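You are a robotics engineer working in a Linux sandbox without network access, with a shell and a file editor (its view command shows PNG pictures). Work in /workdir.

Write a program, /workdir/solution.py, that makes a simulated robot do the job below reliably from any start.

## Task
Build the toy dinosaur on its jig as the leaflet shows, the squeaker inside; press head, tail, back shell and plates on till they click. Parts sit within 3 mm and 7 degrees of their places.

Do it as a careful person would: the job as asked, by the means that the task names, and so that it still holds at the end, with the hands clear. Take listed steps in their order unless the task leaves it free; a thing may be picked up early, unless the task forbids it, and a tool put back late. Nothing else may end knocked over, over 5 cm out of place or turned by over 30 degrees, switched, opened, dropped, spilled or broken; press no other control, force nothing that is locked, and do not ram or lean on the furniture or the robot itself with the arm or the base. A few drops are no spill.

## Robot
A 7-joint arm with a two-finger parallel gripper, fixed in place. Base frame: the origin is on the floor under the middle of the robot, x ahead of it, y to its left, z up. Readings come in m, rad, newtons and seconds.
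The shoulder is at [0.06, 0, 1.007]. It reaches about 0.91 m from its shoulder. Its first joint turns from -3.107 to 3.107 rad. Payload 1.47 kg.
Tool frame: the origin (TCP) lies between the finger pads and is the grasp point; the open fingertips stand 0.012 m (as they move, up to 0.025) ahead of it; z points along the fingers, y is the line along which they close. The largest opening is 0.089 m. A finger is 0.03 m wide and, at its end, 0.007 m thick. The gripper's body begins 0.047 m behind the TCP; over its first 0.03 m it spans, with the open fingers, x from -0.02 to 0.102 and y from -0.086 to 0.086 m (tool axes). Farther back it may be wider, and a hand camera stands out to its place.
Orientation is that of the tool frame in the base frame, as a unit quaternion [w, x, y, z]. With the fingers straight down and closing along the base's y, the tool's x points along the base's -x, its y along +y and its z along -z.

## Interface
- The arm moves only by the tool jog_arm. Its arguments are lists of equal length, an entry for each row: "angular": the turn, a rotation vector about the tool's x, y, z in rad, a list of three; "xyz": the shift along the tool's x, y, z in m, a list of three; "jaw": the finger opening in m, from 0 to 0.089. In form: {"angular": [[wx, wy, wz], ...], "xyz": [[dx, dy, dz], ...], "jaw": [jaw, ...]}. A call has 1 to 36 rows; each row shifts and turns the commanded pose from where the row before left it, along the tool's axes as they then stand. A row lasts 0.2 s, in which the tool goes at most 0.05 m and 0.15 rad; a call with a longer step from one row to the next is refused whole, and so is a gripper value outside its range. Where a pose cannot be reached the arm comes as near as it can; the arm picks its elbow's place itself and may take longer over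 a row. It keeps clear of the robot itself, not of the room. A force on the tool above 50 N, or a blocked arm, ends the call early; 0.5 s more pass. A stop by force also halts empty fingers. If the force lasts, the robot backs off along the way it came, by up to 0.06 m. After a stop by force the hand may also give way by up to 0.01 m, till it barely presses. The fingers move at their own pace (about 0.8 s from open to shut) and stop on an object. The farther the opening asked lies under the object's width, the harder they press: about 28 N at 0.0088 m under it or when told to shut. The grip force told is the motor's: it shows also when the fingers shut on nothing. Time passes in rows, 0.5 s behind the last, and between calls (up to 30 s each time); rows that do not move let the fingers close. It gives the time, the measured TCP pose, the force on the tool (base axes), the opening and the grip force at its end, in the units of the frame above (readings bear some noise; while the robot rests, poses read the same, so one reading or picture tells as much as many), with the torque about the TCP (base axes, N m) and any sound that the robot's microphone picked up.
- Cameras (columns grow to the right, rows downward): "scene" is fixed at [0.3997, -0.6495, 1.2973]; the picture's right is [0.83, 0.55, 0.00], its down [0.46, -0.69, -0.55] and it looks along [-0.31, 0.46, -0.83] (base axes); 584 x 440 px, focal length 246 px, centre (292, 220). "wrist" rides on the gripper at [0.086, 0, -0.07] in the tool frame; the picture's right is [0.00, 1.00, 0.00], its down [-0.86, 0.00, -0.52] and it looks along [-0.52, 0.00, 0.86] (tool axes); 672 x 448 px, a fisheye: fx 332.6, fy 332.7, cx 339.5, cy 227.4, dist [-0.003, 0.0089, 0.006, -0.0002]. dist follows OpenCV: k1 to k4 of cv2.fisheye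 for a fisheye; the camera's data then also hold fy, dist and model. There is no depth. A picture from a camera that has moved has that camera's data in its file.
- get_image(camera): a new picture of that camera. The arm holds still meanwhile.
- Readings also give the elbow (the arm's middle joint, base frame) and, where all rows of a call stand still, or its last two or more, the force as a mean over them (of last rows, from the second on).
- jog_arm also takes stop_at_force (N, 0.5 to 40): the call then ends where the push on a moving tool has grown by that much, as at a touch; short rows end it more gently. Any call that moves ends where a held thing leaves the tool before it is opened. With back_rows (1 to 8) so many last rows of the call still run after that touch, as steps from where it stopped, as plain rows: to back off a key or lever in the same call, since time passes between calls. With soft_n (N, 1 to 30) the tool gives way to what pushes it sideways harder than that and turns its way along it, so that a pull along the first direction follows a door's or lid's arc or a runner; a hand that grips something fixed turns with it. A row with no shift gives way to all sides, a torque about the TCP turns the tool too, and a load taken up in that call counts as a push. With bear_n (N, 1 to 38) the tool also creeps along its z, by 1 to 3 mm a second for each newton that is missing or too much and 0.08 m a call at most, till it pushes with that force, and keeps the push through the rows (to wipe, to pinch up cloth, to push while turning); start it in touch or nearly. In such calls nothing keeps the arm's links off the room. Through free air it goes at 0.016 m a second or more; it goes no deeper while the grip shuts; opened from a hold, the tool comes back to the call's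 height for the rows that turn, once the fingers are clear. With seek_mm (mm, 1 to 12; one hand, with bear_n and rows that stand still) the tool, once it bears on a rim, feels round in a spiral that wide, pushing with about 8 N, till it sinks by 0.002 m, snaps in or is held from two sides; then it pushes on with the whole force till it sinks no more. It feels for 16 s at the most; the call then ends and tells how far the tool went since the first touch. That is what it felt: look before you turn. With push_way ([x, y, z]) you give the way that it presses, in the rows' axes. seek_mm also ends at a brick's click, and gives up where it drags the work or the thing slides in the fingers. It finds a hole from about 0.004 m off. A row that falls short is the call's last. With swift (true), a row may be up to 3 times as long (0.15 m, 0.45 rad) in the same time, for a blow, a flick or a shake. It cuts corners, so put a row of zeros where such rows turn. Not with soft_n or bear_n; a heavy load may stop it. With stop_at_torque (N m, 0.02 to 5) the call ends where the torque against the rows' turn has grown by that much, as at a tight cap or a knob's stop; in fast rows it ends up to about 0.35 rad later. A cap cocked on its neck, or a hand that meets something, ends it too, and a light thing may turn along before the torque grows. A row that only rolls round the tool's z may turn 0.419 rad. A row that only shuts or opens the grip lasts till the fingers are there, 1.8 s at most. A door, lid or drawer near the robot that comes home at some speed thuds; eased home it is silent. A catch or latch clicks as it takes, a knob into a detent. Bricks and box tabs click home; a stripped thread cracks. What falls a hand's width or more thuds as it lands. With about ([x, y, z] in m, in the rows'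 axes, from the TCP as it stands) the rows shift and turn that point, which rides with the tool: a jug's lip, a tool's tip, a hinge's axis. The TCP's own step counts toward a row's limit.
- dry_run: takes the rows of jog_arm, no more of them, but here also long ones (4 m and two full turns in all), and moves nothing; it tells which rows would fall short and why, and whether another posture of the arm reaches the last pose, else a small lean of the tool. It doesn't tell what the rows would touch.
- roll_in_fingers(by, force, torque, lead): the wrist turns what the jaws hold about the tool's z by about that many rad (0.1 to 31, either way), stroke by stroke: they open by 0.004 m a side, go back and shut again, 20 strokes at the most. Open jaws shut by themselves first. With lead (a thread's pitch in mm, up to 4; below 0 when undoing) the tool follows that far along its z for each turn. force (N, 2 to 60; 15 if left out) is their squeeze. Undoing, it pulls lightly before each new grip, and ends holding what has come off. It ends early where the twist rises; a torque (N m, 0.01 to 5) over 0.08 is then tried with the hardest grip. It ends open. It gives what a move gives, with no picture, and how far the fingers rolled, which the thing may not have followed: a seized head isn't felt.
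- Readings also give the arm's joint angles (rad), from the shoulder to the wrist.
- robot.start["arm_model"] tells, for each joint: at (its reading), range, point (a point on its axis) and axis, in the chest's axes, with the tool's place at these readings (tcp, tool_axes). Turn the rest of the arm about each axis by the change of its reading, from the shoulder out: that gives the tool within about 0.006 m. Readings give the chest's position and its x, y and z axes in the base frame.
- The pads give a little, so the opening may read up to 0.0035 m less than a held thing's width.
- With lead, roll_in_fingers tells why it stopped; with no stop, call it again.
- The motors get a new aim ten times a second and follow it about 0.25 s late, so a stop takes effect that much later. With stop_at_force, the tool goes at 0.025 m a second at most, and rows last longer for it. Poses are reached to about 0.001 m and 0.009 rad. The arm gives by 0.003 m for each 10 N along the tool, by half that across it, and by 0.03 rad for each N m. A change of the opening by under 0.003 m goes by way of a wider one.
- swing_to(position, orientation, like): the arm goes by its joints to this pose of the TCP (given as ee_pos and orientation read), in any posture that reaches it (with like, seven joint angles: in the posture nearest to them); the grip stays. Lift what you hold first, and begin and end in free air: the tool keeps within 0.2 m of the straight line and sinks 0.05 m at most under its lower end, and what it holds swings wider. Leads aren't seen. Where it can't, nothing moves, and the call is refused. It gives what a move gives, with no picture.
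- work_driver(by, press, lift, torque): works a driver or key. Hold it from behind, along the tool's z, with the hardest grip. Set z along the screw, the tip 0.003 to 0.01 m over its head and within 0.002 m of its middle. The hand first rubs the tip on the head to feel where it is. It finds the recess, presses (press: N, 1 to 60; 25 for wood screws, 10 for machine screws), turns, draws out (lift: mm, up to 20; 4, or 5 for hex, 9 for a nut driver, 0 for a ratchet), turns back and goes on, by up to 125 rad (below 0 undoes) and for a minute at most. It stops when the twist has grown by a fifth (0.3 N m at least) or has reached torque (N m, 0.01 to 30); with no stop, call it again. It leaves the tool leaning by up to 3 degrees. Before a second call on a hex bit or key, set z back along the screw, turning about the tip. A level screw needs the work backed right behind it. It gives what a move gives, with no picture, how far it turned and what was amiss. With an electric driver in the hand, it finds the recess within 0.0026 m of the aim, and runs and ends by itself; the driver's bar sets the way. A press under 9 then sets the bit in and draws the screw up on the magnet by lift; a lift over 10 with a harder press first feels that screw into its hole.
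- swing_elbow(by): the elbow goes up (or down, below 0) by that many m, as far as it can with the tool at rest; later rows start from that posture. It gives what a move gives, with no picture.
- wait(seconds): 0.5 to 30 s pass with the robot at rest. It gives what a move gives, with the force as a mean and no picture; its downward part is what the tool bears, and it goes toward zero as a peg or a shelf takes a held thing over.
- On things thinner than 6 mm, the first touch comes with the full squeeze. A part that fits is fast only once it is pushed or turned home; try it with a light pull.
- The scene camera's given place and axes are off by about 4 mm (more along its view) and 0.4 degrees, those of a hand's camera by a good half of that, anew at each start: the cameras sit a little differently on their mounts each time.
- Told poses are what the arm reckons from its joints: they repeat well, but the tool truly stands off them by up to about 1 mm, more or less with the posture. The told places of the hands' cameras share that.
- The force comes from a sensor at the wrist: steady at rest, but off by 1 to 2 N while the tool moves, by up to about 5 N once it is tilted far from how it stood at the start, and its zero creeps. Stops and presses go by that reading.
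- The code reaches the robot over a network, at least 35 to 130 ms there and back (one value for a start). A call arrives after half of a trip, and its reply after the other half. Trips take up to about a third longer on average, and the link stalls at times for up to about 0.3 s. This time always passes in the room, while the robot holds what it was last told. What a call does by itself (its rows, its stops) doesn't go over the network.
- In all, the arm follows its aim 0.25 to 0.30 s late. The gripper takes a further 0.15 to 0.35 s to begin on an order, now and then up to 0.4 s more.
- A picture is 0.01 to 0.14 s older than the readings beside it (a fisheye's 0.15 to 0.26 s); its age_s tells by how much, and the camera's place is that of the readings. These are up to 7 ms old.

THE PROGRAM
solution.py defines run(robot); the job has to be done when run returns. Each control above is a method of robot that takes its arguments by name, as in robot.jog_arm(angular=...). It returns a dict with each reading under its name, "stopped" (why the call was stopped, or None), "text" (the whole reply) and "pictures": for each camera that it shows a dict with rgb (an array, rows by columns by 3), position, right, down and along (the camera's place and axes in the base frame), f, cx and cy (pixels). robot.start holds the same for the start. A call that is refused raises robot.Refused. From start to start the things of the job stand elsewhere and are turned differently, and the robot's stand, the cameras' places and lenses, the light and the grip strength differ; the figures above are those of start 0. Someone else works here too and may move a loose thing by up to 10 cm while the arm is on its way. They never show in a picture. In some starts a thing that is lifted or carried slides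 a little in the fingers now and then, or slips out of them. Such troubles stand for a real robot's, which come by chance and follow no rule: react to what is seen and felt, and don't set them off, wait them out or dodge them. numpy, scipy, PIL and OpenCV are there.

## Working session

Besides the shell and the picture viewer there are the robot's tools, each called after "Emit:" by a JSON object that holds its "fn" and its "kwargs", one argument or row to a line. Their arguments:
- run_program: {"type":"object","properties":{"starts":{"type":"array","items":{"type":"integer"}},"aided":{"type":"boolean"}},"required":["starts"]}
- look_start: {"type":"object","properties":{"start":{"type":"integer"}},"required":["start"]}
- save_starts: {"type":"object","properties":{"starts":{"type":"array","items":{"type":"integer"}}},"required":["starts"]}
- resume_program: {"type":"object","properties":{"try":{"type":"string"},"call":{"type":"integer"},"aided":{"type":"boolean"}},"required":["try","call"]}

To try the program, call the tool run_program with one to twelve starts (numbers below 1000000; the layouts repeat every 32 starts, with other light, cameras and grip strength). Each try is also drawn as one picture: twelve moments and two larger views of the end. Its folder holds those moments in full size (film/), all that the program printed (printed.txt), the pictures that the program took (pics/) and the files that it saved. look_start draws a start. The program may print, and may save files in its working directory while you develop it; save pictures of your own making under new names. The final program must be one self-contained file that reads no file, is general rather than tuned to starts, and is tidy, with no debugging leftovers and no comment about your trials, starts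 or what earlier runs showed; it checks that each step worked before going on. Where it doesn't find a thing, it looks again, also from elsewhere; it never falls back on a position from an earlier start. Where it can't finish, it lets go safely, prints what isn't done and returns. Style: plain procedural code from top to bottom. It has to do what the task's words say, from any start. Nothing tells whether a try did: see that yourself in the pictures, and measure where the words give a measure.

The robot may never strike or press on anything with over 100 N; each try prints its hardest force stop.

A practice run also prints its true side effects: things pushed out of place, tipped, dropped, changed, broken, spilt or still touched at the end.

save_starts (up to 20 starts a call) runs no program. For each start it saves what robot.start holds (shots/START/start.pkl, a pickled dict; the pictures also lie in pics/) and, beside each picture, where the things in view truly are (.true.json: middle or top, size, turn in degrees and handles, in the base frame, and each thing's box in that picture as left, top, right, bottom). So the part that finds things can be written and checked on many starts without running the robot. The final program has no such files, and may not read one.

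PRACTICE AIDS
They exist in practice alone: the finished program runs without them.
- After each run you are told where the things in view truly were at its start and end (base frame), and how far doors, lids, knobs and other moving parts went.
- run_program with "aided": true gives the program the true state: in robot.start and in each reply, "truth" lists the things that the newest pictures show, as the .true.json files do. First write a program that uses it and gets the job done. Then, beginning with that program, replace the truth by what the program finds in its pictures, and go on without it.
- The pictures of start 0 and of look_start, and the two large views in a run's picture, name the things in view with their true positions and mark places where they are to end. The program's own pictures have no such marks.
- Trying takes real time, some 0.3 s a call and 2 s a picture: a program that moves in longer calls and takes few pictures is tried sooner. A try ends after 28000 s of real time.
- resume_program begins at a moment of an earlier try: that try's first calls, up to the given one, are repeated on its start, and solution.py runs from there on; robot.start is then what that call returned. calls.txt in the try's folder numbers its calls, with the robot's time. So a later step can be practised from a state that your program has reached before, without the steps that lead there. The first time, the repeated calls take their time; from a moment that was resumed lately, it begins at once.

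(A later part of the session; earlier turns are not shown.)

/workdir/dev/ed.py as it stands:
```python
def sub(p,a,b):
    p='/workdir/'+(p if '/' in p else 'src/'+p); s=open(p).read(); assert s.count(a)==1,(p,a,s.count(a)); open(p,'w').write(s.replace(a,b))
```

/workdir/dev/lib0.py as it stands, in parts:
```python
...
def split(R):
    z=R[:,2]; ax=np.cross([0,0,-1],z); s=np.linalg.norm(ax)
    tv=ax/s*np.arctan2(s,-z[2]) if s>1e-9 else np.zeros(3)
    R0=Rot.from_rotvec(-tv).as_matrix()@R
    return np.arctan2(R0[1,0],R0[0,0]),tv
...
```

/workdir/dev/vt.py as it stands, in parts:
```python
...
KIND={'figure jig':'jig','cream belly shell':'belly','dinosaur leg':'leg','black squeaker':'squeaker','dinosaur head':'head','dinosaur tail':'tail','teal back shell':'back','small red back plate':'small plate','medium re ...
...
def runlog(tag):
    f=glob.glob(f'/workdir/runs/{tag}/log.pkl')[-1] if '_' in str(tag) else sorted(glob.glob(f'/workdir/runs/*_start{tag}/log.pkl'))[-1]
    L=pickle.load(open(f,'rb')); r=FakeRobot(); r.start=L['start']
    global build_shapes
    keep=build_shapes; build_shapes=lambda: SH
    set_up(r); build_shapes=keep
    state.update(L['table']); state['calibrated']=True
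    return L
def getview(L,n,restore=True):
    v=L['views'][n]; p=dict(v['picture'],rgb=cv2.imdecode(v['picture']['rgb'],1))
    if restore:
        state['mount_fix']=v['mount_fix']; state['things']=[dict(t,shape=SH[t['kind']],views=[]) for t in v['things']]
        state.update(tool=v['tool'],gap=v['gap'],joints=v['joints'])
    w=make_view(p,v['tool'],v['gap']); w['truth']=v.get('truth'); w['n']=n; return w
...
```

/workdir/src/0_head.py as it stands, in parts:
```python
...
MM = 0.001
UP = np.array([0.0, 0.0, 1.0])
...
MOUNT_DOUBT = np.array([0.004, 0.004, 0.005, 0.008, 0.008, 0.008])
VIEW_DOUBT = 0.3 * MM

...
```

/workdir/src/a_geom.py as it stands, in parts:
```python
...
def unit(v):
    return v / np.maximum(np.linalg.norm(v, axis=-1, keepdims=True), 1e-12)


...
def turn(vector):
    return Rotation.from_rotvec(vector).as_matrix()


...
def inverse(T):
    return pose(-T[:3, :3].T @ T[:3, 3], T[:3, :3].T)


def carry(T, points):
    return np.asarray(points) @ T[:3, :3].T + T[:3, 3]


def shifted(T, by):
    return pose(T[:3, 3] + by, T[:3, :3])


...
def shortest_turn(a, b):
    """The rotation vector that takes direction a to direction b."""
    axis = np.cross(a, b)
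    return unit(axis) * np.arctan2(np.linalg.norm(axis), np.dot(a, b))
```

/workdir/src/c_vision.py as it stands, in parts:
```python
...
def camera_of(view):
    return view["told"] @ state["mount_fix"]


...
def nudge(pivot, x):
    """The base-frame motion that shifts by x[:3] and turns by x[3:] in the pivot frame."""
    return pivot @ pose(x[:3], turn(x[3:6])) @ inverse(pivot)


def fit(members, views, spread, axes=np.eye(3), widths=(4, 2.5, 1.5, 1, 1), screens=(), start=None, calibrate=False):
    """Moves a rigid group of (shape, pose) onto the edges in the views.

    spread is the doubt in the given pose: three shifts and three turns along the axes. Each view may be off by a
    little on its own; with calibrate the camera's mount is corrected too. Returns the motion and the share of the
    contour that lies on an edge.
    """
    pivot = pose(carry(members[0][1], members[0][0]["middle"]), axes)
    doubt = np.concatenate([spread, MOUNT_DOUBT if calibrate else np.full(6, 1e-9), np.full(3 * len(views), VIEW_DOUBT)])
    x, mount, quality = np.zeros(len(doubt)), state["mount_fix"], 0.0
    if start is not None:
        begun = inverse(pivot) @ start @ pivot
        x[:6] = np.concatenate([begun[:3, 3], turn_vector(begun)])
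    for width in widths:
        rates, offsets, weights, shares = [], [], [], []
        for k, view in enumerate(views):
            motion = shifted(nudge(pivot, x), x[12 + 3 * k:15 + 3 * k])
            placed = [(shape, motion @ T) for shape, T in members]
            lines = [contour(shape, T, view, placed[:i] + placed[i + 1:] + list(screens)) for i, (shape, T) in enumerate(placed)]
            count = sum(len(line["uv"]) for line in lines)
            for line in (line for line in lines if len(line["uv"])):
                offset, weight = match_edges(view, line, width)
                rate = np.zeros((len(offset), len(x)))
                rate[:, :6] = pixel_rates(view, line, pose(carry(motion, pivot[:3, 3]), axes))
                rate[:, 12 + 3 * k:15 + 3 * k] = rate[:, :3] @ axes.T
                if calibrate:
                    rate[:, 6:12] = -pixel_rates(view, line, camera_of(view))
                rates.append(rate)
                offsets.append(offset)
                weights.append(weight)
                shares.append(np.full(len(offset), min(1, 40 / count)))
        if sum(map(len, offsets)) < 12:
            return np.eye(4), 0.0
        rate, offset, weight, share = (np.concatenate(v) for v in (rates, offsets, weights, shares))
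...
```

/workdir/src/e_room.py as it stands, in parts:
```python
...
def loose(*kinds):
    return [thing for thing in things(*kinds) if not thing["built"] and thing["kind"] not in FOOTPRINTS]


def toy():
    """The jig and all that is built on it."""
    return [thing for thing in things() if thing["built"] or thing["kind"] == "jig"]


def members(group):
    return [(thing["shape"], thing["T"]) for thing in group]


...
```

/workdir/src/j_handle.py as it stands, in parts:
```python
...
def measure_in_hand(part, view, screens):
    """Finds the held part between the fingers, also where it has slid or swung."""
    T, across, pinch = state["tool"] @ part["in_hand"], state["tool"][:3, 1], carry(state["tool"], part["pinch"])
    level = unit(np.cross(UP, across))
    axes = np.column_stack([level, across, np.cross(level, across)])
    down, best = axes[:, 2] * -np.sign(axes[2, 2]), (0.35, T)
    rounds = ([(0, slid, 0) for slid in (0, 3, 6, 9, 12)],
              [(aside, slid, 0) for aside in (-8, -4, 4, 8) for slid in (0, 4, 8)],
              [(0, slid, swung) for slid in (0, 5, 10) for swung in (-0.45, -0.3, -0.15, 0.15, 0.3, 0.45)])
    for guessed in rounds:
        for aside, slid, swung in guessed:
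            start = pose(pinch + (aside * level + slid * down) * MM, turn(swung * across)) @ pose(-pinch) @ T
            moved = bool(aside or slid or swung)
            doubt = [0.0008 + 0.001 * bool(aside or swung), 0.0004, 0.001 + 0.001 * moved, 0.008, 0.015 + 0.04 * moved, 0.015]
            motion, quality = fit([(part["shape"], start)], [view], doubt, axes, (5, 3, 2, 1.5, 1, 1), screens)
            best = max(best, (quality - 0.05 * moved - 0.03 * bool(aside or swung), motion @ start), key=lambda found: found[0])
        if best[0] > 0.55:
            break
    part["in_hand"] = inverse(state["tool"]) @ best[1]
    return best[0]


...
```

```bash
cd /workdir && cp -r src src_v1 && cat > dev/t7.py <<'E'
# in-hand regression: all logged aim views, true and with a made-up slide
exec(open('/workdir/dev/vt.py').read())
import re,collections,os
def cases():
    for f in sorted(glob.glob('/workdir/runs/02[12]_start*/trace.txt')):
        tag=f.split('/')[-2]; L=None; kind=None
        for l in open(f):
            m=re.search(r'plan_step (.*?) (RAIL|STAGE|c\d|NONE)',l)
            if m: kind=m.group(1)
            if ' aim hand' in l and 'goal None' not in l:
                L=L or runlog(tag); yield tag,L,int(l.split()[2][1:])-1,kind
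if __name__=='__main__':
  R=collections.defaultdict(list); rng=np.random.default_rng(0)
  for i,(tag,L,n,kind) in enumerate(cases()):
    if i%2!=int(sys.argv[1]) or tag in('022_start3','022_start1','022_start29') : continue
    v=getview(L,n); tcp=v['tool'][:3,3]
    c=[t for t in loose(kind) if 'in_hand' in t]
    tr=[x for x in v['truth'] if KIND[x['name']]==kind and np.linalg.norm(x['centre']-tcp)<0.06]
    if not c or not tr: continue
    part=c[-1]; x=min(tr,key=lambda x:np.linalg.norm(x['centre']-carry(v['tool']@part['in_hand'],part['shape']['middle'])))
    prior=part['in_hand']; out=[]
    for slid in (0,0.007):
        part['in_hand']=inverse(v['tool'])@shifted(v['tool']@prior,UP*slid)
        q=measure_in_hand(part,v,members(toy())); out.append((q,(carry(v['tool']@part['in_hand'],part['shape']['middle'])-x['centre'])*1000))
    R[kind].append(out[0][1])
    if np.linalg.norm(out[0][1]-out[1][1])>2 or out[0][0]<0.5 or (np.linalg.norm(out[0][1])>3.5 and kind!='back'): print(tag,n,kind,[(round(float(q),2),e.round(1).tolist()) for q,e in out])
  for k,e in R.items(): print(k,len(e),np.median(e,0).round(1),np.std(e,0).round(1))
E
python3 - <<'E'
exec(open('/workdir/dev/ed.py').read())
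sub('0_head.py','VIEW_DOUBT = 0.3 * MM','VIEW_DOUBT = np.array([0.3, 0.3, 1.2]) * MM')
sub('c_vision.py','''np.full(3 * len(views), VIEW_DOUBT)])
''','''np.tile(VIEW_DOUBT, len(views))])
    sights = [turn(shortest_turn(UP, unit(camera_of(view)[:3, 3] - pivot[:3, 3]))) for view in views]
''')
sub('c_vision.py','shifted(nudge(pivot, x), x[12 + 3 * k:15 + 3 * k])','shifted(nudge(pivot, x), sights[k] @ x[12 + 3 * k:15 + 3 * k])')
sub('c_vision.py','rate[:, :3] @ axes.T\n','rate[:, :3] @ axes.T @ sights[k]\n')
sub('c_vision.py','''Each view may be off by a
    little on its own; with calibrate the camera's mount is corrected too. Returns the motion and the share of the
    contour that lies on an edge.''','''Each view may be off by a
    little on its own, most of all in depth; with calibrate the camera's mount is corrected too. Returns the motion
    and the share of the contour that lies on an edge.''')
sub('j_handle.py','''[(aside, slid, 0) for aside in (-8, -4, 4, 8) for slid in (0, 4, 8)],''','''[(0, slid, 0) for slid in (-4, -8)] + [(aside, slid, 0) for aside in (-8, -4, 4, 8) for slid in (0, 4, 8)],''')
sub('j_handle.py','quality - 0.05 * moved - 0.03 * bool(aside or swung)','quality - 0.12 * moved - 0.05 * bool(aside or swung)')
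sub('j_handle.py','if best[0] > 0.55:','if best[0] > 0.48:')
sub('j_handle.py','np.sign(axes[2, 2]), (0.35, T)','np.sign(axes[2, 2]), (0.3, T)')
E
export OMP_NUM_THREADS=1 OPENBLAS_NUM_THREADS=1; (python3 dev/t7.py 0 > /tmp/o0 2>&1 & python3 dev/t7.py 1 > /tmp/o1 2>&1; wait); cat /tmp/o0 /tmp/o1
```

```text
021_start12 44 belly [(0.49, [-1.9, 0.4, 1.0]), (0.59, [-1.9, 1.1, 2.0])]
022_start0 33 leg [(0.77, [0.0, -1.6, 0.3]), (0.75, [0.1, -1.6, 4.8])]
022_start0 79 small plate [(0.7, [-0.1, -0.6, -0.9]), (0.68, [1.6, -0.6, 3.2])]
022_start13 103 tail [(0.78, [-0.7, -0.8, -0.1]), (0.76, [-0.4, 0.6, 1.8])]
022_start24 45 belly [(0.77, [0.0, 0.9, 0.7]), (0.77, [1.2, 2.0, 2.9])]
022_start24 59 head [(0.65, [-0.7, 0.5, -1.0]), (0.57, [0.3, 1.4, 2.0])]
022_start24 113 medium plate [(0.66, [-0.8, 0.8, 0.9]), (0.63, [-1.5, -0.0, 6.0])]
022_start24 120 small plate [(0.6, [-0.8, 1.0, 0.4]), (0.6, [-0.3, 1.4, 4.8])]
022_start25 20 leg [(0.77, [-2.0, -1.3, 0.7]), (0.78, [-0.8, -0.6, 4.0])]
022_start25 83 small plate [(0.68, [0.1, -1.3, 1.8]), (0.67, [-0.6, -0.8, 6.3])]
022_start25 104 medium plate [(0.66, [-1.6, 0.6, 1.7]), (0.67, [-2.2, 1.2, 5.9])]
022_start28 56 head [(0.73, [0.9, 0.1, -1.9]), (0.73, [1.7, 0.2, 2.0])]
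022_start28 94 small plate [(0.66, [0.7, 0.0, -1.7]), (0.65, [0.8, 0.4, 3.8])]
022_start28 115 medium plate [(0.71, [0.5, 0.2, -0.7]), (0.7, [-1.2, 0.1, 1.6])]
022_start4 69 head [(0.71, [-0.4, -1.1, 1.0]), (0.72, [0.9, -1.1, 4.2])]
022_start4 120 small plate [(0.71, [1.1, -0.5, -0.4]), (0.69, [1.2, -0.5, 4.4])]
022_start5 46 belly [(0.78, [-0.7, 0.4, 0.0]), (0.79, [-1.7, 1.5, 2.3])]
022_start8 36 leg [(0.8, [0.1, -0.1, 1.1]), (0.81, [1.1, -0.3, 4.9])]
022_start8 52 belly [(0.79, [0.2, 0.6, -0.2]), (0.79, [0.1, 2.1, 1.9])]
022_start8 69 head [(0.7, [0.9, 0.2, -0.5]), (0.69, [0.9, 1.5, 2.5])]
022_start8 76 tail [(0.64, [0.2, -0.7, -3.5]), (0.53, [0.2, -0.4, -3.3])]
022_start8 85 back [(0.72, [0.4, -0.2, 3.2]), (0.69, [0.3, 1.2, 5.1])]
022_start8 96 small plate [(0.8, [-0.6, -0.3, -0.7]), (0.8, [0.5, -0.3, 4.0])]
022_start8 117 medium plate [(0.77, [-0.6, -0.9, 1.4]), (0.66, [-0.5, -2.2, 5.1])]
leg 44 [-0.1  0.1  0.3] [0.7 1.  0.9]
belly 10 [0.  0.1 0.8] [0.8 0.9 0.9]
squeaker 9 [-0.1 -0.3  0.4] [0.6 0.9 0.8]
head 10 [-0.6 -0.2  0.4] [0.8 1.1 1. ]
tail 17 [-0.6 -0.8 -1. ] [0.5 1.1 0.9]
back 8 [-0.3  0.1  3.6] [0.4 0.8 1.1]
small plate 17 [-0.6  0.  -0. ] [0.8 0.9 0.9]
medium plate 19 [-0.5 -0.   0.5] [0.8 0.8 1. ]
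large plate 8 [ 0.1 -0.3  0.9] [0.8 1.  0.7]
021_start12 45 belly [(0.75, [-1.7, 0.1, 0.7]), (0.71, [-1.8, 1.5, 2.8])]
021_start12 59 squeaker [(0.5, [-1.0, -0.1, 0.2]), (0.38, [-0.9, -0.1, 0.4])]
021_start12 119 small plate [(0.76, [-0.6, 0.6, -0.1]), (0.7, [-0.6, -1.3, 4.9])]
022_start0 34 leg [(0.72, [-0.6, -1.3, -0.3]), (0.7, [-0.5, -1.2, 4.2])]
022_start0 43 belly [(0.78, [-0.8, -1.3, -0.5]), (0.76, [-0.8, 0.2, 1.8])]
022_start0 80 small plate [(0.7, [-0.6, -0.9, -1.3]), (0.66, [1.3, -1.0, 3.0])]
022_start13 34 leg [(0.67, [-1.8, -0.0, 0.4]), (0.66, [-0.5, -0.8, 4.0])]
022_start13 43 belly [(0.78, [0.2, -0.8, 1.8]), (0.78, [1.4, 0.1, 4.1])]
022_start18 57 head [(0.59, [-0.4, 1.2, 1.1]), (0.53, [0.7, 1.2, 5.0])]
022_start24 46 belly [(0.79, [-0.7, 1.4, 0.1]), (0.78, [0.4, 2.5, 2.3])]
022_start24 60 head [(0.68, [-0.5, 1.7, 0.5]), (0.64, [0.6, 2.6, 3.1])]
022_start24 82 back [(0.67, [-0.8, 1.5, 3.7]), (0.65, [0.2, 2.5, 5.7])]
022_start24 112 medium plate [(0.55, [-1.1, 0.3, -0.6]), (0.6, [-1.8, -0.5, 4.3])]
022_start24 119 small plate [(0.6, [-0.5, 1.3, 0.5]), (0.61, [0.0, 1.9, 4.9])]
022_start25 12 leg [(0.49, [1.4, 1.1, 2.2]), (0.64, [0.3, -0.0, 0.8])]
022_start25 19 leg [(0.71, [-1.6, -0.7, 0.5]), (0.71, [-0.3, 0.0, 3.8])]
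022_start25 49 squeaker [(0.89, [-0.8, -0.4, 1.2]), (0.9, [0.3, 0.7, 3.5])]
022_start25 84 small plate [(0.71, [-1.4, -2.1, 1.6]), (0.7, [-2.1, -1.5, 5.9])]
022_start25 105 medium plate [(0.75, [-1.6, 0.4, 2.7]), (0.72, [-2.2, 1.0, 6.8])]
022_start28 57 head [(0.74, [0.5, -0.1, -2.0]), (0.75, [1.3, -0.1, 2.0])]
022_start28 95 small plate [(0.74, [1.3, 0.3, -1.2]), (0.72, [1.3, 0.4, 3.6])]
022_start28 102 medium plate [(0.68, [1.3, -0.5, 0.5]), (0.59, [2.5, -0.1, 6.5])]
022_start4 121 small plate [(0.75, [0.5, -0.9, -0.3]), (0.73, [0.6, -0.9, 4.3])]
022_start5 47 belly [(0.79, [-0.9, 0.2, 0.3]), (0.78, [-1.9, 1.3, 2.4])]
022_start8 35 leg [(0.85, [0.1, -0.2, 0.2]), (0.84, [0.9, -0.4, 4.1])]
022_start8 51 belly [(0.8, [0.5, 0.3, 0.2]), (0.8, [0.5, 1.8, 2.5])]
022_start8 61 squeaker [(0.86, [0.8, -0.6, -0.6]), (0.86, [2.4, -0.6, 1.6])]
022_start8 68 head [(0.69, [-0.0, -0.1, -1.3]), (0.69, [-0.0, 1.2, 1.9])]
022_start8 75 tail [(0.63, [0.2, 0.5, -2.9]), (0.6, [0.2, 2.2, 0.1])]
022_start8 84 back [(0.73, [0.1, 0.1, 3.1]), (0.73, [0.1, 1.6, 5.0])]
022_start8 95 small plate [(0.77, [-0.4, -0.1, -0.9]), (0.77, [0.7, -0.1, 3.9])]
022_start8 109 large plate [(0.69, [-0.3, -0.8, -0.3]), (0.66, [-0.3, -2.6, 2.6])]
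022_start8 116 medium plate [(0.75, [0.3, -0.8, 1.1]), (0.74, [0.4, -2.5, 5.0])]
leg 42 [-0.1 -0.1  0.7] [0.8 0.9 0.7]
belly 10 [-0.6 -0.4  0.5] [0.8 1.  0.7]
squeaker 9 [ 0.2 -0.4  1. ] [0.7 0.7 0.7]
head 11 [-0.4 -0.1  0.5] [0.6 1.  1. ]
tail 17 [-0.7 -0.7 -1.1] [0.8 0.9 0.7]
back 9 [ 0.1 -0.4  4.5] [0.7 1.1 0.7]
small plate 17 [-0.6  0.2 -0.1] [0.8 1.2 0.9]
medium plate 18 [-0.6  0.2  0.5] [0.9 1.  1.1]
large plate 8 [-0.3 -1.   0.7] [0.8 1.  1.2]
```

```bash
cd /workdir && wc -l src/*.py dev/*.py && cat mk.sh && cat src/0_head.py src/a_geom.py src/b_shapes.py
```

```text
    91 src/0_head.py
    54 src/a_geom.py
   180 src/b_shapes.py
   286 src/c_vision.py
    69 src/d_arm.py
   122 src/e_room.py
   177 src/f_motion.py
   142 src/g_survey.py
   185 src/h_parts.py
   173 src/i_plan.py
   200 src/j_handle.py
   196 src/z_run.py
    28 dev/an.py
    67 dev/b_shapes_old.py
   171 dev/c_vision_old.py
    11 dev/e1.py
    24 dev/e2.py
    24 dev/e3.py
     2 dev/ed.py
    45 dev/f_belly.py
    43 dev/f_belly2.py
    48 dev/f_big.py
    18 dev/f_board.py
    16 dev/f_jig.py
    23 dev/f_small.py
    58 dev/lib0.py
    13 dev/mont.py
     3 dev/o1.py
    16 dev/o2.py
    15 dev/o3.py
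    32 dev/o4.py
    10 dev/o5.py
    13 dev/o6.py
    13 dev/o7.py
     5 dev/o8.py
     8 dev/o9.py
    11 dev/p1.py
    15 dev/p2.py
    16 dev/p3.py
    20 dev/q1.py
    27 dev/q2.py
    17 dev/q3.py
     7 dev/t1.py
    14 dev/t2.py
     6 dev/t3.py
     7 dev/t4.py
    10 dev/t5.py
    13 dev/t6.py
    27 dev/t7.py
    69 dev/trace.py
    80 dev/vt.py
   111 dev/x1.py
    23 dev/x2.py
    19 dev/x3.py
    12 dev/x4.py
     7 dev/x5.py
    21 dev/x6.py
     6 dev/xb.py
    24 dev/xd.py
    70 dev/xl.py
  3213 total
#!/bin/sh
# usage: mk.sh [dev file ...]  -> solution.py
cd /workdir; cat src/*.py "$@" > solution.py; python3 -m py_compile solution.py && wc -l solution.py
"""Builds the toy dinosaur on its jig: legs, belly shell, squeaker, head, tail, back shell and five plates.

Everything is found with the wrist camera, by fitting the parts' shapes to the edges in its pictures. Each part is
gripped in a way that suits both where it lies and where it goes, is measured again in the hand, is set in by feel,
and is checked by sight (and by its click) before the next one is fetched.
"""
import cv2
import numpy as np
from scipy import ndimage
from scipy.spatial import ConvexHull, cKDTree
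from scipy.spatial.transform import Rotation

MM = 0.001
UP = np.array([0.0, 0.0, 1.0])

# The toy, in mm. On the jig and on the shells x points to the head.
LEG_SPOTS = ((34.4, 15.7), (34.4, -15.7), (-34.4, 19.2), (-34.4, -19.2))
POST_X = 36.3
# The places in the leaflet's order: the step, the part, what bears it, and its x, y, z and turn (degrees) on that.
PLACES = ([(0, "leg", "jig", x, y, 14, 0) for x, y in LEG_SPOTS]
          + [(1, "belly", "jig", 0, 0, 32.9, 0), (2, "squeaker", "belly", 0, 0, 22, 0), (3, "head", "belly", POST_X, 0, 22, 0),
             (3, "tail", "belly", -POST_X, 0, 22, 180), (4, "back", "belly", 0, 0, 31, 0)]
          + [(5, size + " plate", "back", x, 0, z, 0) for size, x, z in (
              ("small", -44.3, 27.5), ("medium", -23.1, 31.5), ("large", 0, 32.2), ("medium", 23.1, 31.5), ("small", 44.3, 27.5))])
RAIL_Y = 58.2
RAIL_SLOTS = (("medium plate", -76.1, 5.45), ("small plate", -38.05, 4.45), ("large plate", 0, 6.45),
              ("small plate", 38.05, 4.45), ("medium plate", 76.1, 5.45))
FLAT_TOPS = {"jig": [(95, 55, 0, 14)], "tray": [(148, 88, 0, 4)], "board": [(100, 85, 0, 6), (95.2, 11.1, RAIL_Y, 18)]}
# What tells one end from the other (red arrow, hole, orange top): its place and radius, and how it shows.
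MARKS = {"jig": ((75.6, 0, 14.1), 6, "warmth"), "belly": ((22.0, 0, 22.2), 5.5, "warmth"),
         "leg": ((0, 0, 28), 7.5, "darkness"), "squeaker": ((0, 0, 25), 12, "warmth")}
MARK_CONTRAST = 0.25
USUAL_MAT = np.array([-0.23, -0.13, 4.86])
PLATES = ("small plate", "medium plate", "large plate")
ROUND = ("leg", "squeaker")
TWO_WAY = PLATES + ("back",)
# A small part also fits inside a big one's outline, so the big ones get a start.
SIZE_BONUS = {"back": 0.2, "head": 0.1, "tail": 0.09}
CLICKING = PLATES + ("head", "tail", "back")
# For each part: how far above its seat it meets the socket, how near to its seat it is surely in, and the height on
# its axis at which fingertips press on it (mm).
SOCKETS = {"leg": (6, 3.2, 28), "belly": (10, 4.5, 27), "squeaker": (5, 2.5, 25), "head": (14, 9, 15), "tail": (14, 9, 15),
           "back": (8, 3.8, 42.3), "small plate": (11, 6.5, 29), "medium plate": (11, 6.5, 36), "large plate": (11, 6.5, 43)}
# Where a part meets a rim, it is tried this far aside (mm, along and across the camera's line).
FEELERS = ((0, 0), (1.3, 0), (-1.3, 0), (0, 1.3), (0, -1.3), (2.5, 0), (-2.5, 0), (1.5, 2), (-1.5, 2), (-1.5, -2), (1.5, -2))
PARTS_BY_COLOUR = {"teal": ("back", "head", "tail", "leg"), "red": PLATES, "black": ("squeaker",), "cream": ("belly",)}

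# Grips: a cost, the closing line's turn about the part's z and x (degrees), the x and z of the pinch, the width there,
# and how far the fingertips may reach past the pinch, the best first (mm).
GRIPS = {
    "leg": [(0, 0, 0, 0, 20, 22.5, (8, 5, 3)), (4, 0, 90, 0, 14, 28, (5,))],
    "squeaker": [(0, 0, 0, 0, 18, 25.8, (6, 4.5, 3)), (4, 0, 90, 0, 12.5, 25, (5,))],
    "belly": [(0, 0, 0, 0, 33, 58.6, (9, 6, 3))] + [(4, 0, roll, 0, 29, 60, (7, 4)) for roll in (-20, -10, 10, 20)],
    "back": [(0, 0, 0, 0, 14, 59, (6, 4, 2))] + [(4, 0, roll, 0, 13, 60, (5, 3)) for roll in (-14, -8, 8, 14)],
    "head": [(0, 0, 0, 0, 11, 18.3, (5, 3, 1.5)), (2, 0, 0, 53, 14, 27, (9, 6, 3))]
            + [(4, 0, roll, 53, 14, 27.4, (6, 3)) for roll in (-20, -10, 10, 20)],
    "tail": [(0, 0, 0, 0, 11, 18.6, (5, 3, 1.5)), (2, 0, 0, 42, 8, 15, (5, 3))]
            + [(4, 0, roll, 42, 8, 15.2, (3, 1.5)) for roll in (-10, 10)] + [(4, spin, 0, 0, 11, 18.8, (5, 3)) for spin in (-20, 20)],
    "small plate": [(0, 0, 0, 0, 17.6, 10, (5, 3.6, 2.5)), (2.5, 90, 0, 0, 17.6, 15.8, (4, 2.5)), (6, 0, 90, 0, 14.5, 29, (3,))],
    "medium plate": [(0, 0, 0, 0, 20.4, 10, (7, 5, 3)), (2.5, 90, 0, 0, 20.4, 19.2, (4, 2.5)), (6, 0, 90, 0, 18, 36, (3,))],
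    "large plate": [(0, 0, 0, 0, 23.2, 10, (9, 6, 3)), (2.5, 90, 0, 0, 23.2, 22.2, (4, 2.5)), (6, 0, 90, 0, 21.5, 43, (3,))],
}
# Where the fingers can't follow a part all the way in, they may let go higher: heights (mm) and their costs.
LET_GO = {"head": ((5, 0),), "tail": ((5, 0),), "leg": ((0, 0), (2, 1)), "squeaker": ((0, 0), (2, 1)),
          **{plate: ((0, 0), (2, 0.6), (4, 1.4)) for plate in PLATES}}

# What the big things look like from above: a colour between an outer and an inner oblong (half sizes and y, in mm).
FOOTPRINTS = {"leaflet": [("pale", (208, 15, 15), (0, 0, 0)), ("mat", (235, 22, -5), (214, 50, 46))],
              "tray": [("yellow", (154, 94, 0), (142, 82, 0)), ("pale", (135, 75, 0), (0, 0, 0))],
              "board": [("pale", (98, 83, 0), (0, 0, 0)), ("mat", (115, 100, 0), (103, 88, 0))],
              "jig": [("pale", (93, 53, 0), (0, 0, 0)), ("mat", (110, 70, 0), (98, 58, 0))]}

# The robot.
UPPER_ARM, FOREARM, WRIST_OFFSET, HAND_LENGTH = 0.2977, 0.3512, 0.076, 0.247
UPPER_ARM_BEND, FOREARM_BEND = 0.1773, 0.2225
SHOULDER_HEIGHT = 0.267
WIDE_OPEN = 0.089
SEEN_BOXES = 6
HAND_SLACK = np.array([0, 0] + [3] * 10) * MM
MOUNT_DOUBT = np.array([0.004, 0.004, 0.005, 0.008, 0.008, 0.008])
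VIEW_DOUBT = np.array([0.3, 0.3, 1.2]) * MM

# Maps of the room.
CELL, MAP_CELLS = 0.005, 520
TRAVEL_HEIGHT = 0.06

MOST_FAILURES = 8

state = {}


# ---------------------------------------------------------------- geometry

def unit(v):
    return v / np.maximum(np.linalg.norm(v, axis=-1, keepdims=True), 1e-12)


def wrap(angle):
    return (angle + np.pi) % (2 * np.pi) - np.pi


def turn(vector):
    return Rotation.from_rotvec(vector).as_matrix()


def turn_vector(R):
    return Rotation.from_matrix(R[:3, :3]).as_rotvec()


def pose(place=(0, 0, 0), R=np.eye(3)):
    T = np.eye(4)
    T[:3, :3], T[:3, 3] = R, place
    return T


def flat_pose(x, y, z, yaw=0.0):
    return pose((x, y, z), turn(UP * yaw))


def inverse(T):
    return pose(-T[:3, :3].T @ T[:3, 3], T[:3, :3].T)


def carry(T, points):
    return np.asarray(points) @ T[:3, :3].T + T[:3, 3]


def shifted(T, by):
    return pose(T[:3, 3] + by, T[:3, :3])


def heading(T):
    return np.arctan2(T[1, 0], T[0, 0])


def lean(T):
    return np.arccos(np.clip(T[2, 2], -1, 1))


def shortest_turn(a, b):
    """The rotation vector that takes direction a to direction b."""
    axis = np.cross(a, b)
    return unit(axis) * np.arctan2(np.linalg.norm(axis), np.dot(a, b))


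# ---------------------------------------------------------------- shapes of the parts (built in mm, kept in m)

def loft(sections, caps=(True, True)):
    """A solid skinned over closed sections with equal numbers of corners."""
    sections = np.asarray(sections, float)
    count, n = sections.shape[:2]
    points, faces = list(sections.reshape(-1, 3)), []
    for i in range(count - 1):
        for j in range(n):
            a, b = i * n + j, i * n + (j + 1) % n
            faces += [(a, b, b + n), (a, b + n, a + n)]
    if caps[0]:
        faces += [(len(points), (j + 1) % n, j) for j in range(n)]
        points.append(sections[0].mean(0))
    if caps[1]:
        faces += [(len(points), (count - 1) * n + j, (count - 1) * n + (j + 1) % n) for j in range(n)]
        points.append(sections[-1].mean(0))
    return np.array(points), np.array(faces)


def oval(a, b, z, x=0.0, y=0.0, n=24, power=2.0):
    t = (np.arange(n) + 0.5) * 2 * np.pi / n
    c, s = np.cos(t), np.sin(t)
    grow = 1 + np.pi ** 2 / (3 * n ** 2)
    return np.column_stack([x + grow * a * np.sign(c) * np.abs(c) ** (2 / power),
                            y + grow * b * np.sign(s) * np.abs(s) ** (2 / power), np.full(n, z)])


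def oblong(a, b, z, x=0.0, y=0.0):
    return np.array([[x + a, y - b, z], [x + a, y + b, z], [x - a, y + b, z], [x - a, y - b, z]], float)


def turned(profile, x=0.0, y=0.0, n=24, caps=(True, True)):
    return loft([oval(r, r, z, x, y, n) for r, z in profile], caps)


def tube(stations, power):
    """A solid along x from stations of (x, half width, lowest z, highest z)."""
    return loft([oval(w, (high - low) / 2, x, 0, (high + low) / 2, 20, power)[:, [2, 0, 1]]
                 for x, w, low, high in stations])


def block(a, b, low, high, x=0.0, y=0.0):
    return loft([oblong(a, b, low, x, y), oblong(a, b, high, x, y)])


def surface_points(triangles, spacing):
    found = []
    for a, b, c in triangles:
        m, n = (int(np.ceil(np.linalg.norm(side) / (0.7 * spacing))) + 1 for side in (b - a, c - a))
        u, v = np.meshgrid(np.linspace(0, 1, max(m, n)), np.linspace(0, 1, max(m, n)))
        inside = u + v <= 1.0001
        found.append(a + u[inside, None] * (b - a) + v[inside, None] * (c - a))
    found = np.concatenate(found)
    return found[np.unique(np.round(found / spacing), axis=0, return_index=True)[1]]


def make_shape(colour, solids, marks=(), blinds=(), crease=1.2, spacing=2.0):
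    """Joins solids, marks (closed lines on an upward face) and blinds (solids that only hide) into one shape."""
    points, edges, sides, triangles = [], [], [], []
    for corners, faces in solids:
        base = len(points)
        points += list(corners)
        triangles.append(corners[faces])
        a, b, c = triangles[-1].transpose(1, 0, 2)
        owners = {}
        for face, normal in zip(faces + base, unit(np.cross(b - a, c - a))):
            for edge in zip(face, np.roll(face, 1)):
                owners.setdefault(tuple(sorted(edge)), []).append(normal)
        edges += [edge for edge, pair in owners.items() if len(pair) == 2]
        sides += [pair for pair in owners.values() if len(pair) == 2]
    sharp = [np.dot(*pair) < np.cos(crease) for pair in sides]
    for line in marks:
        base = len(points)
        points += list(np.asarray(line, float))
        edges += [(base + j, base + (j + 1) % len(line)) for j in range(len(line))]
        sides += [[UP, UP]] * len(line)
        sharp += [True] * len(line)
    body = surface_points(np.concatenate(triangles), spacing) * MM
    triangles = np.concatenate(triangles + [corners[faces] for corners, faces in blinds])
    points, skin = np.array(points) * MM, surface_points(triangles, spacing) * MM
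    low, high = points.min(0), points.max(0)
    axis = np.argmax(high - low)
    cuts = np.linspace(low[axis], high[axis], 5 if high[axis] - low[axis] > 0.06 else 3)
    slabs = [body[(body[:, axis] > a - spacing * MM) & (body[:, axis] < b + spacing * MM)] for a, b in zip(cuts, cuts[1:])]
    return {"colour": colour, "points": points, "edges": np.array(edges), "sides": np.array(sides),
            "sharp": np.array(sharp), "triangles": triangles * MM, "skin": skin, "middle": (low + high) / 2,
            "radius": np.linalg.norm(high - low) / 2, "slabs": [slab[ConvexHull(slab).vertices] for slab in slabs]}


def jig_shape():
    rings = [turned([(15.35, 14), (15.35, 20), (15, 20), (12.65, 18.6), (12.65, 14)], x, y, 28, (False, False))
             for x, y in LEG_SPOTS]
    marks = [oval(r, r, 14.05, x, y, 28) for x, y in LEG_SPOTS for r in (15.5, 12.5)]
    marks.append([(72.7, 5.1, 14.1), (80.7, 0, 14.1), (72.7, -5.1, 14.1)])
    return make_shape(None, [block(95, 55, 0, 14)] + rings, marks, spacing=3)


def belly_wall(side):
    """One of the two walls between the belly shell's hollow and its outside."""
    sections = []
    for z, a, b in ((22, 60.65, 29.2), (27.3, 63, 29.7), (32.7, 63.95, 29.75), (38, 64.5, 29.8)):
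        t = np.linspace(np.arcsin((10 / b) ** 1.4), np.pi - np.arcsin((8.5 / b) ** 1.4), 21)
        line = np.column_stack([a * np.sign(np.cos(t)) * np.abs(np.cos(t)) ** (1 / 1.4), b * np.sin(t) ** (1 / 1.4)])
        line = np.vstack([line, [(-48.2, 8.5), (-48.2, 20), (48.2, 20), (48.2, 10)]])
        sections.append(np.column_stack([line * [1, side], np.full(25, z)])[::side])
    points, faces = loft(sections, (False, False))
    top = np.array([(24, 0, 23), (23, 10, 22), (22, 20, 21)] + [(23 - (i >= 10), i, i + 1) for i in range(20)])
    return points, np.vstack([faces, 75 + (top if side > 0 else (24 - top)[:, ::-1])])


def belly_shape():
    hull = [oval(a, b, z, n=40, power=2.8) for z, a, b in ((8.3, 49.1, 22), (13, 54.7, 26.6), (17, 58.2, 27.85), (22, 60.65, 29.2))]
    solids = [loft(hull, (True, False)), belly_wall(1), belly_wall(-1),
              turned([(15.55, 22), (15.55, 26.85), (13.25, 25), (13.25, 22)], caps=(False, False))]
    solids += [turned([(r, 22), (r, 33), (r - 1, 35.9)], x, 0, 12, (False, True)) for x, r in ((POST_X, 3.4), (-POST_X, 4.5))]
    solids += [turned([(2.9, 0), (4, 1.4), (4, 10)], x, y, 10, (True, False)) for x, y in LEG_SPOTS]
    floor = loft([oval(60, 29, z, power=2.8) for z in (21.8, 21.9)], (False, True))
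    return make_shape("cream", solids, [[(19.2, 5, 22.2), (27.1, 0, 22.2), (19.2, -5, 22.2)]], [floor], spacing=2.5)


def back_shape():
    dome = ((6, 64.4, 29.75), (12.4, 64.05, 29.8), (18.8, 62.4, 28.8), (25.2, 59.2, 27.05), (30.5, 54.2, 24.05),
            (34.7, 48, 20.25), (37.9, 42.3, 16), (40.5, 31, 12), (42, 18.3, 6), (42.3, 12, 2))
    marks = [[(s * (x - a), -2.65, inner), (s * (x + a), -2.65, outer), (s * (x + a), 2.65, outer), (s * (x - a), 2.65, inner)]
             for x, a, inner, outer, signs in ((0, 6.3, 42.2, 42.2, (1,)), (23.1, 5.2, 41.9, 41.2, (1, -1)),
                                               (44.3, 4.2, 38.9, 34.8, (1, -1))) for s in signs]
    lip = block(40, 19.5, 0, 6)
    return make_shape("teal", [loft([oval(a, b, z, n=40, power=2.76) for z, a, b in dome])], marks, [lip], spacing=2.5)


def hub(bore):
    return turned([(bore, 0), (9.55, 0), (9.55, 15), (bore, 15), (bore, 0)], caps=(False, False))


def head_shape():
    stations = ((7, 5.7, 0.4, 14.1), (12, 8.2, 0, 14.8), (22, 9.15, 0, 14.8), (32, 9.4, 0, 15.9), (40, 10.4, 0, 21.3),
                (48, 12.65, 0, 26.5), (52.7, 13.7, 0, 29.9), (66, 13.25, 0, 26), (74, 11.1, 0.9, 20.3),
                (80, 8.75, 1.6, 15.7), (82.9, 5.7, 2.9, 12.7))
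    return make_shape("teal", [hub(3.5), tube(stations, 2.9)], crease=1.3)


def tail_shape():
    stations = ((7, 5.5, 0, 13.7), (12, 7.4, 0.2, 14.45), (25, 7.7, 0.5, 14.5), (40, 7.5, 0.8, 14.85), (50, 7.15, 2, 15.8),
                (60, 6.1, 4.6, 17.1), (70, 4.8, 9.7, 19.5), (80, 2.2, 15.6, 24), (88.3, 1, 20, 26))
    spikes = []
    for foot, point in (((62.8, 3.2, 16.6), (64.8, 8.7, 25.5)), ((74.5, 2.6, 19.8), (77, 8.7, 29.5))):
        for side in (1, -1):
            a, b = np.multiply(foot, [1, side, 1]), np.multiply(point, [1, side, 1])
            corners, faces = turned([(2.3, 0), (0.7, np.linalg.norm(b - a))], n=8)
            spikes.append((corners @ turn(shortest_turn(UP, unit(b - a))).T + a, faces))
    return make_shape("teal", [hub(4.5), tube(stations, 3.0)], blinds=spikes, crease=1.3)


def plate_shape(tab, foot, width, height):
    blade = height - 10
    levels = ((tab - 1.4, 1.1, 0), (tab, 2.5, 1.5), (tab, 2.5, 10.1), (foot, 4.9, 10.1), (width, 4.9, 10 + 0.4 * blade),
              (0.74 * width, 4.35, 10 + 0.66 * blade), (0.85, 1.3, height))
    return make_shape("red", [loft([oblong(*level) for level in levels])], crease=0.5, spacing=1.5)


def build_shapes():
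    leg = ((11, 0), (11.95, 1.5), (11.9, 8), (11.2, 14), (10.85, 20), (11.05, 28), (5.7, 28), (4.1, 26.3), (4.1, 14))
    squeaker = turned([(12.1, 0), (13.05, 1), (13.05, 23.9), (12, 25)], n=28)
    rim = [oval(a, b, z, n=56, power=14) for a, b, z in ((148, 88, 0), (155, 95, 14), (149, 89, 14), (141, 81, 4))]
    slots = [oblong(a, 2.95, 18.05, x, RAIL_Y) for kind, x, a in RAIL_SLOTS]
    sheet = loft([oblong(211, 1.5, 0), oblong(211, 1.5, 262, 0, 151)])
    strut = loft([oblong(211, 90, 0, 0, 103), oblong(211, 1, 250, 0, 150)])
    return {
        "jig": jig_shape(), "belly": belly_shape(), "back": back_shape(), "head": head_shape(), "tail": tail_shape(),
        "leg": make_shape("teal", [turned(leg, n=28)], crease=0.6),
        "squeaker": make_shape("black", [squeaker], [oval(9.55, 9.55, 25.15), oval(2.3, 2.3, 25.15, n=12)], crease=1.3),
        "small plate": plate_shape(4, 4.7, 7.9, 29), "medium plate": plate_shape(5, 6, 9.6, 36),
        "large plate": plate_shape(6, 6.9, 11.1, 43),
        "tray": make_shape("yellow", [loft(rim)], crease=3, spacing=4),
        "board": make_shape(None, [block(100, 85, 0, 6), block(95.2, 11.1, 6.1, 18, 0, RAIL_Y)], slots, spacing=4),
        "leaflet": make_shape(None, [sheet], blinds=[strut], spacing=12),
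    }
```

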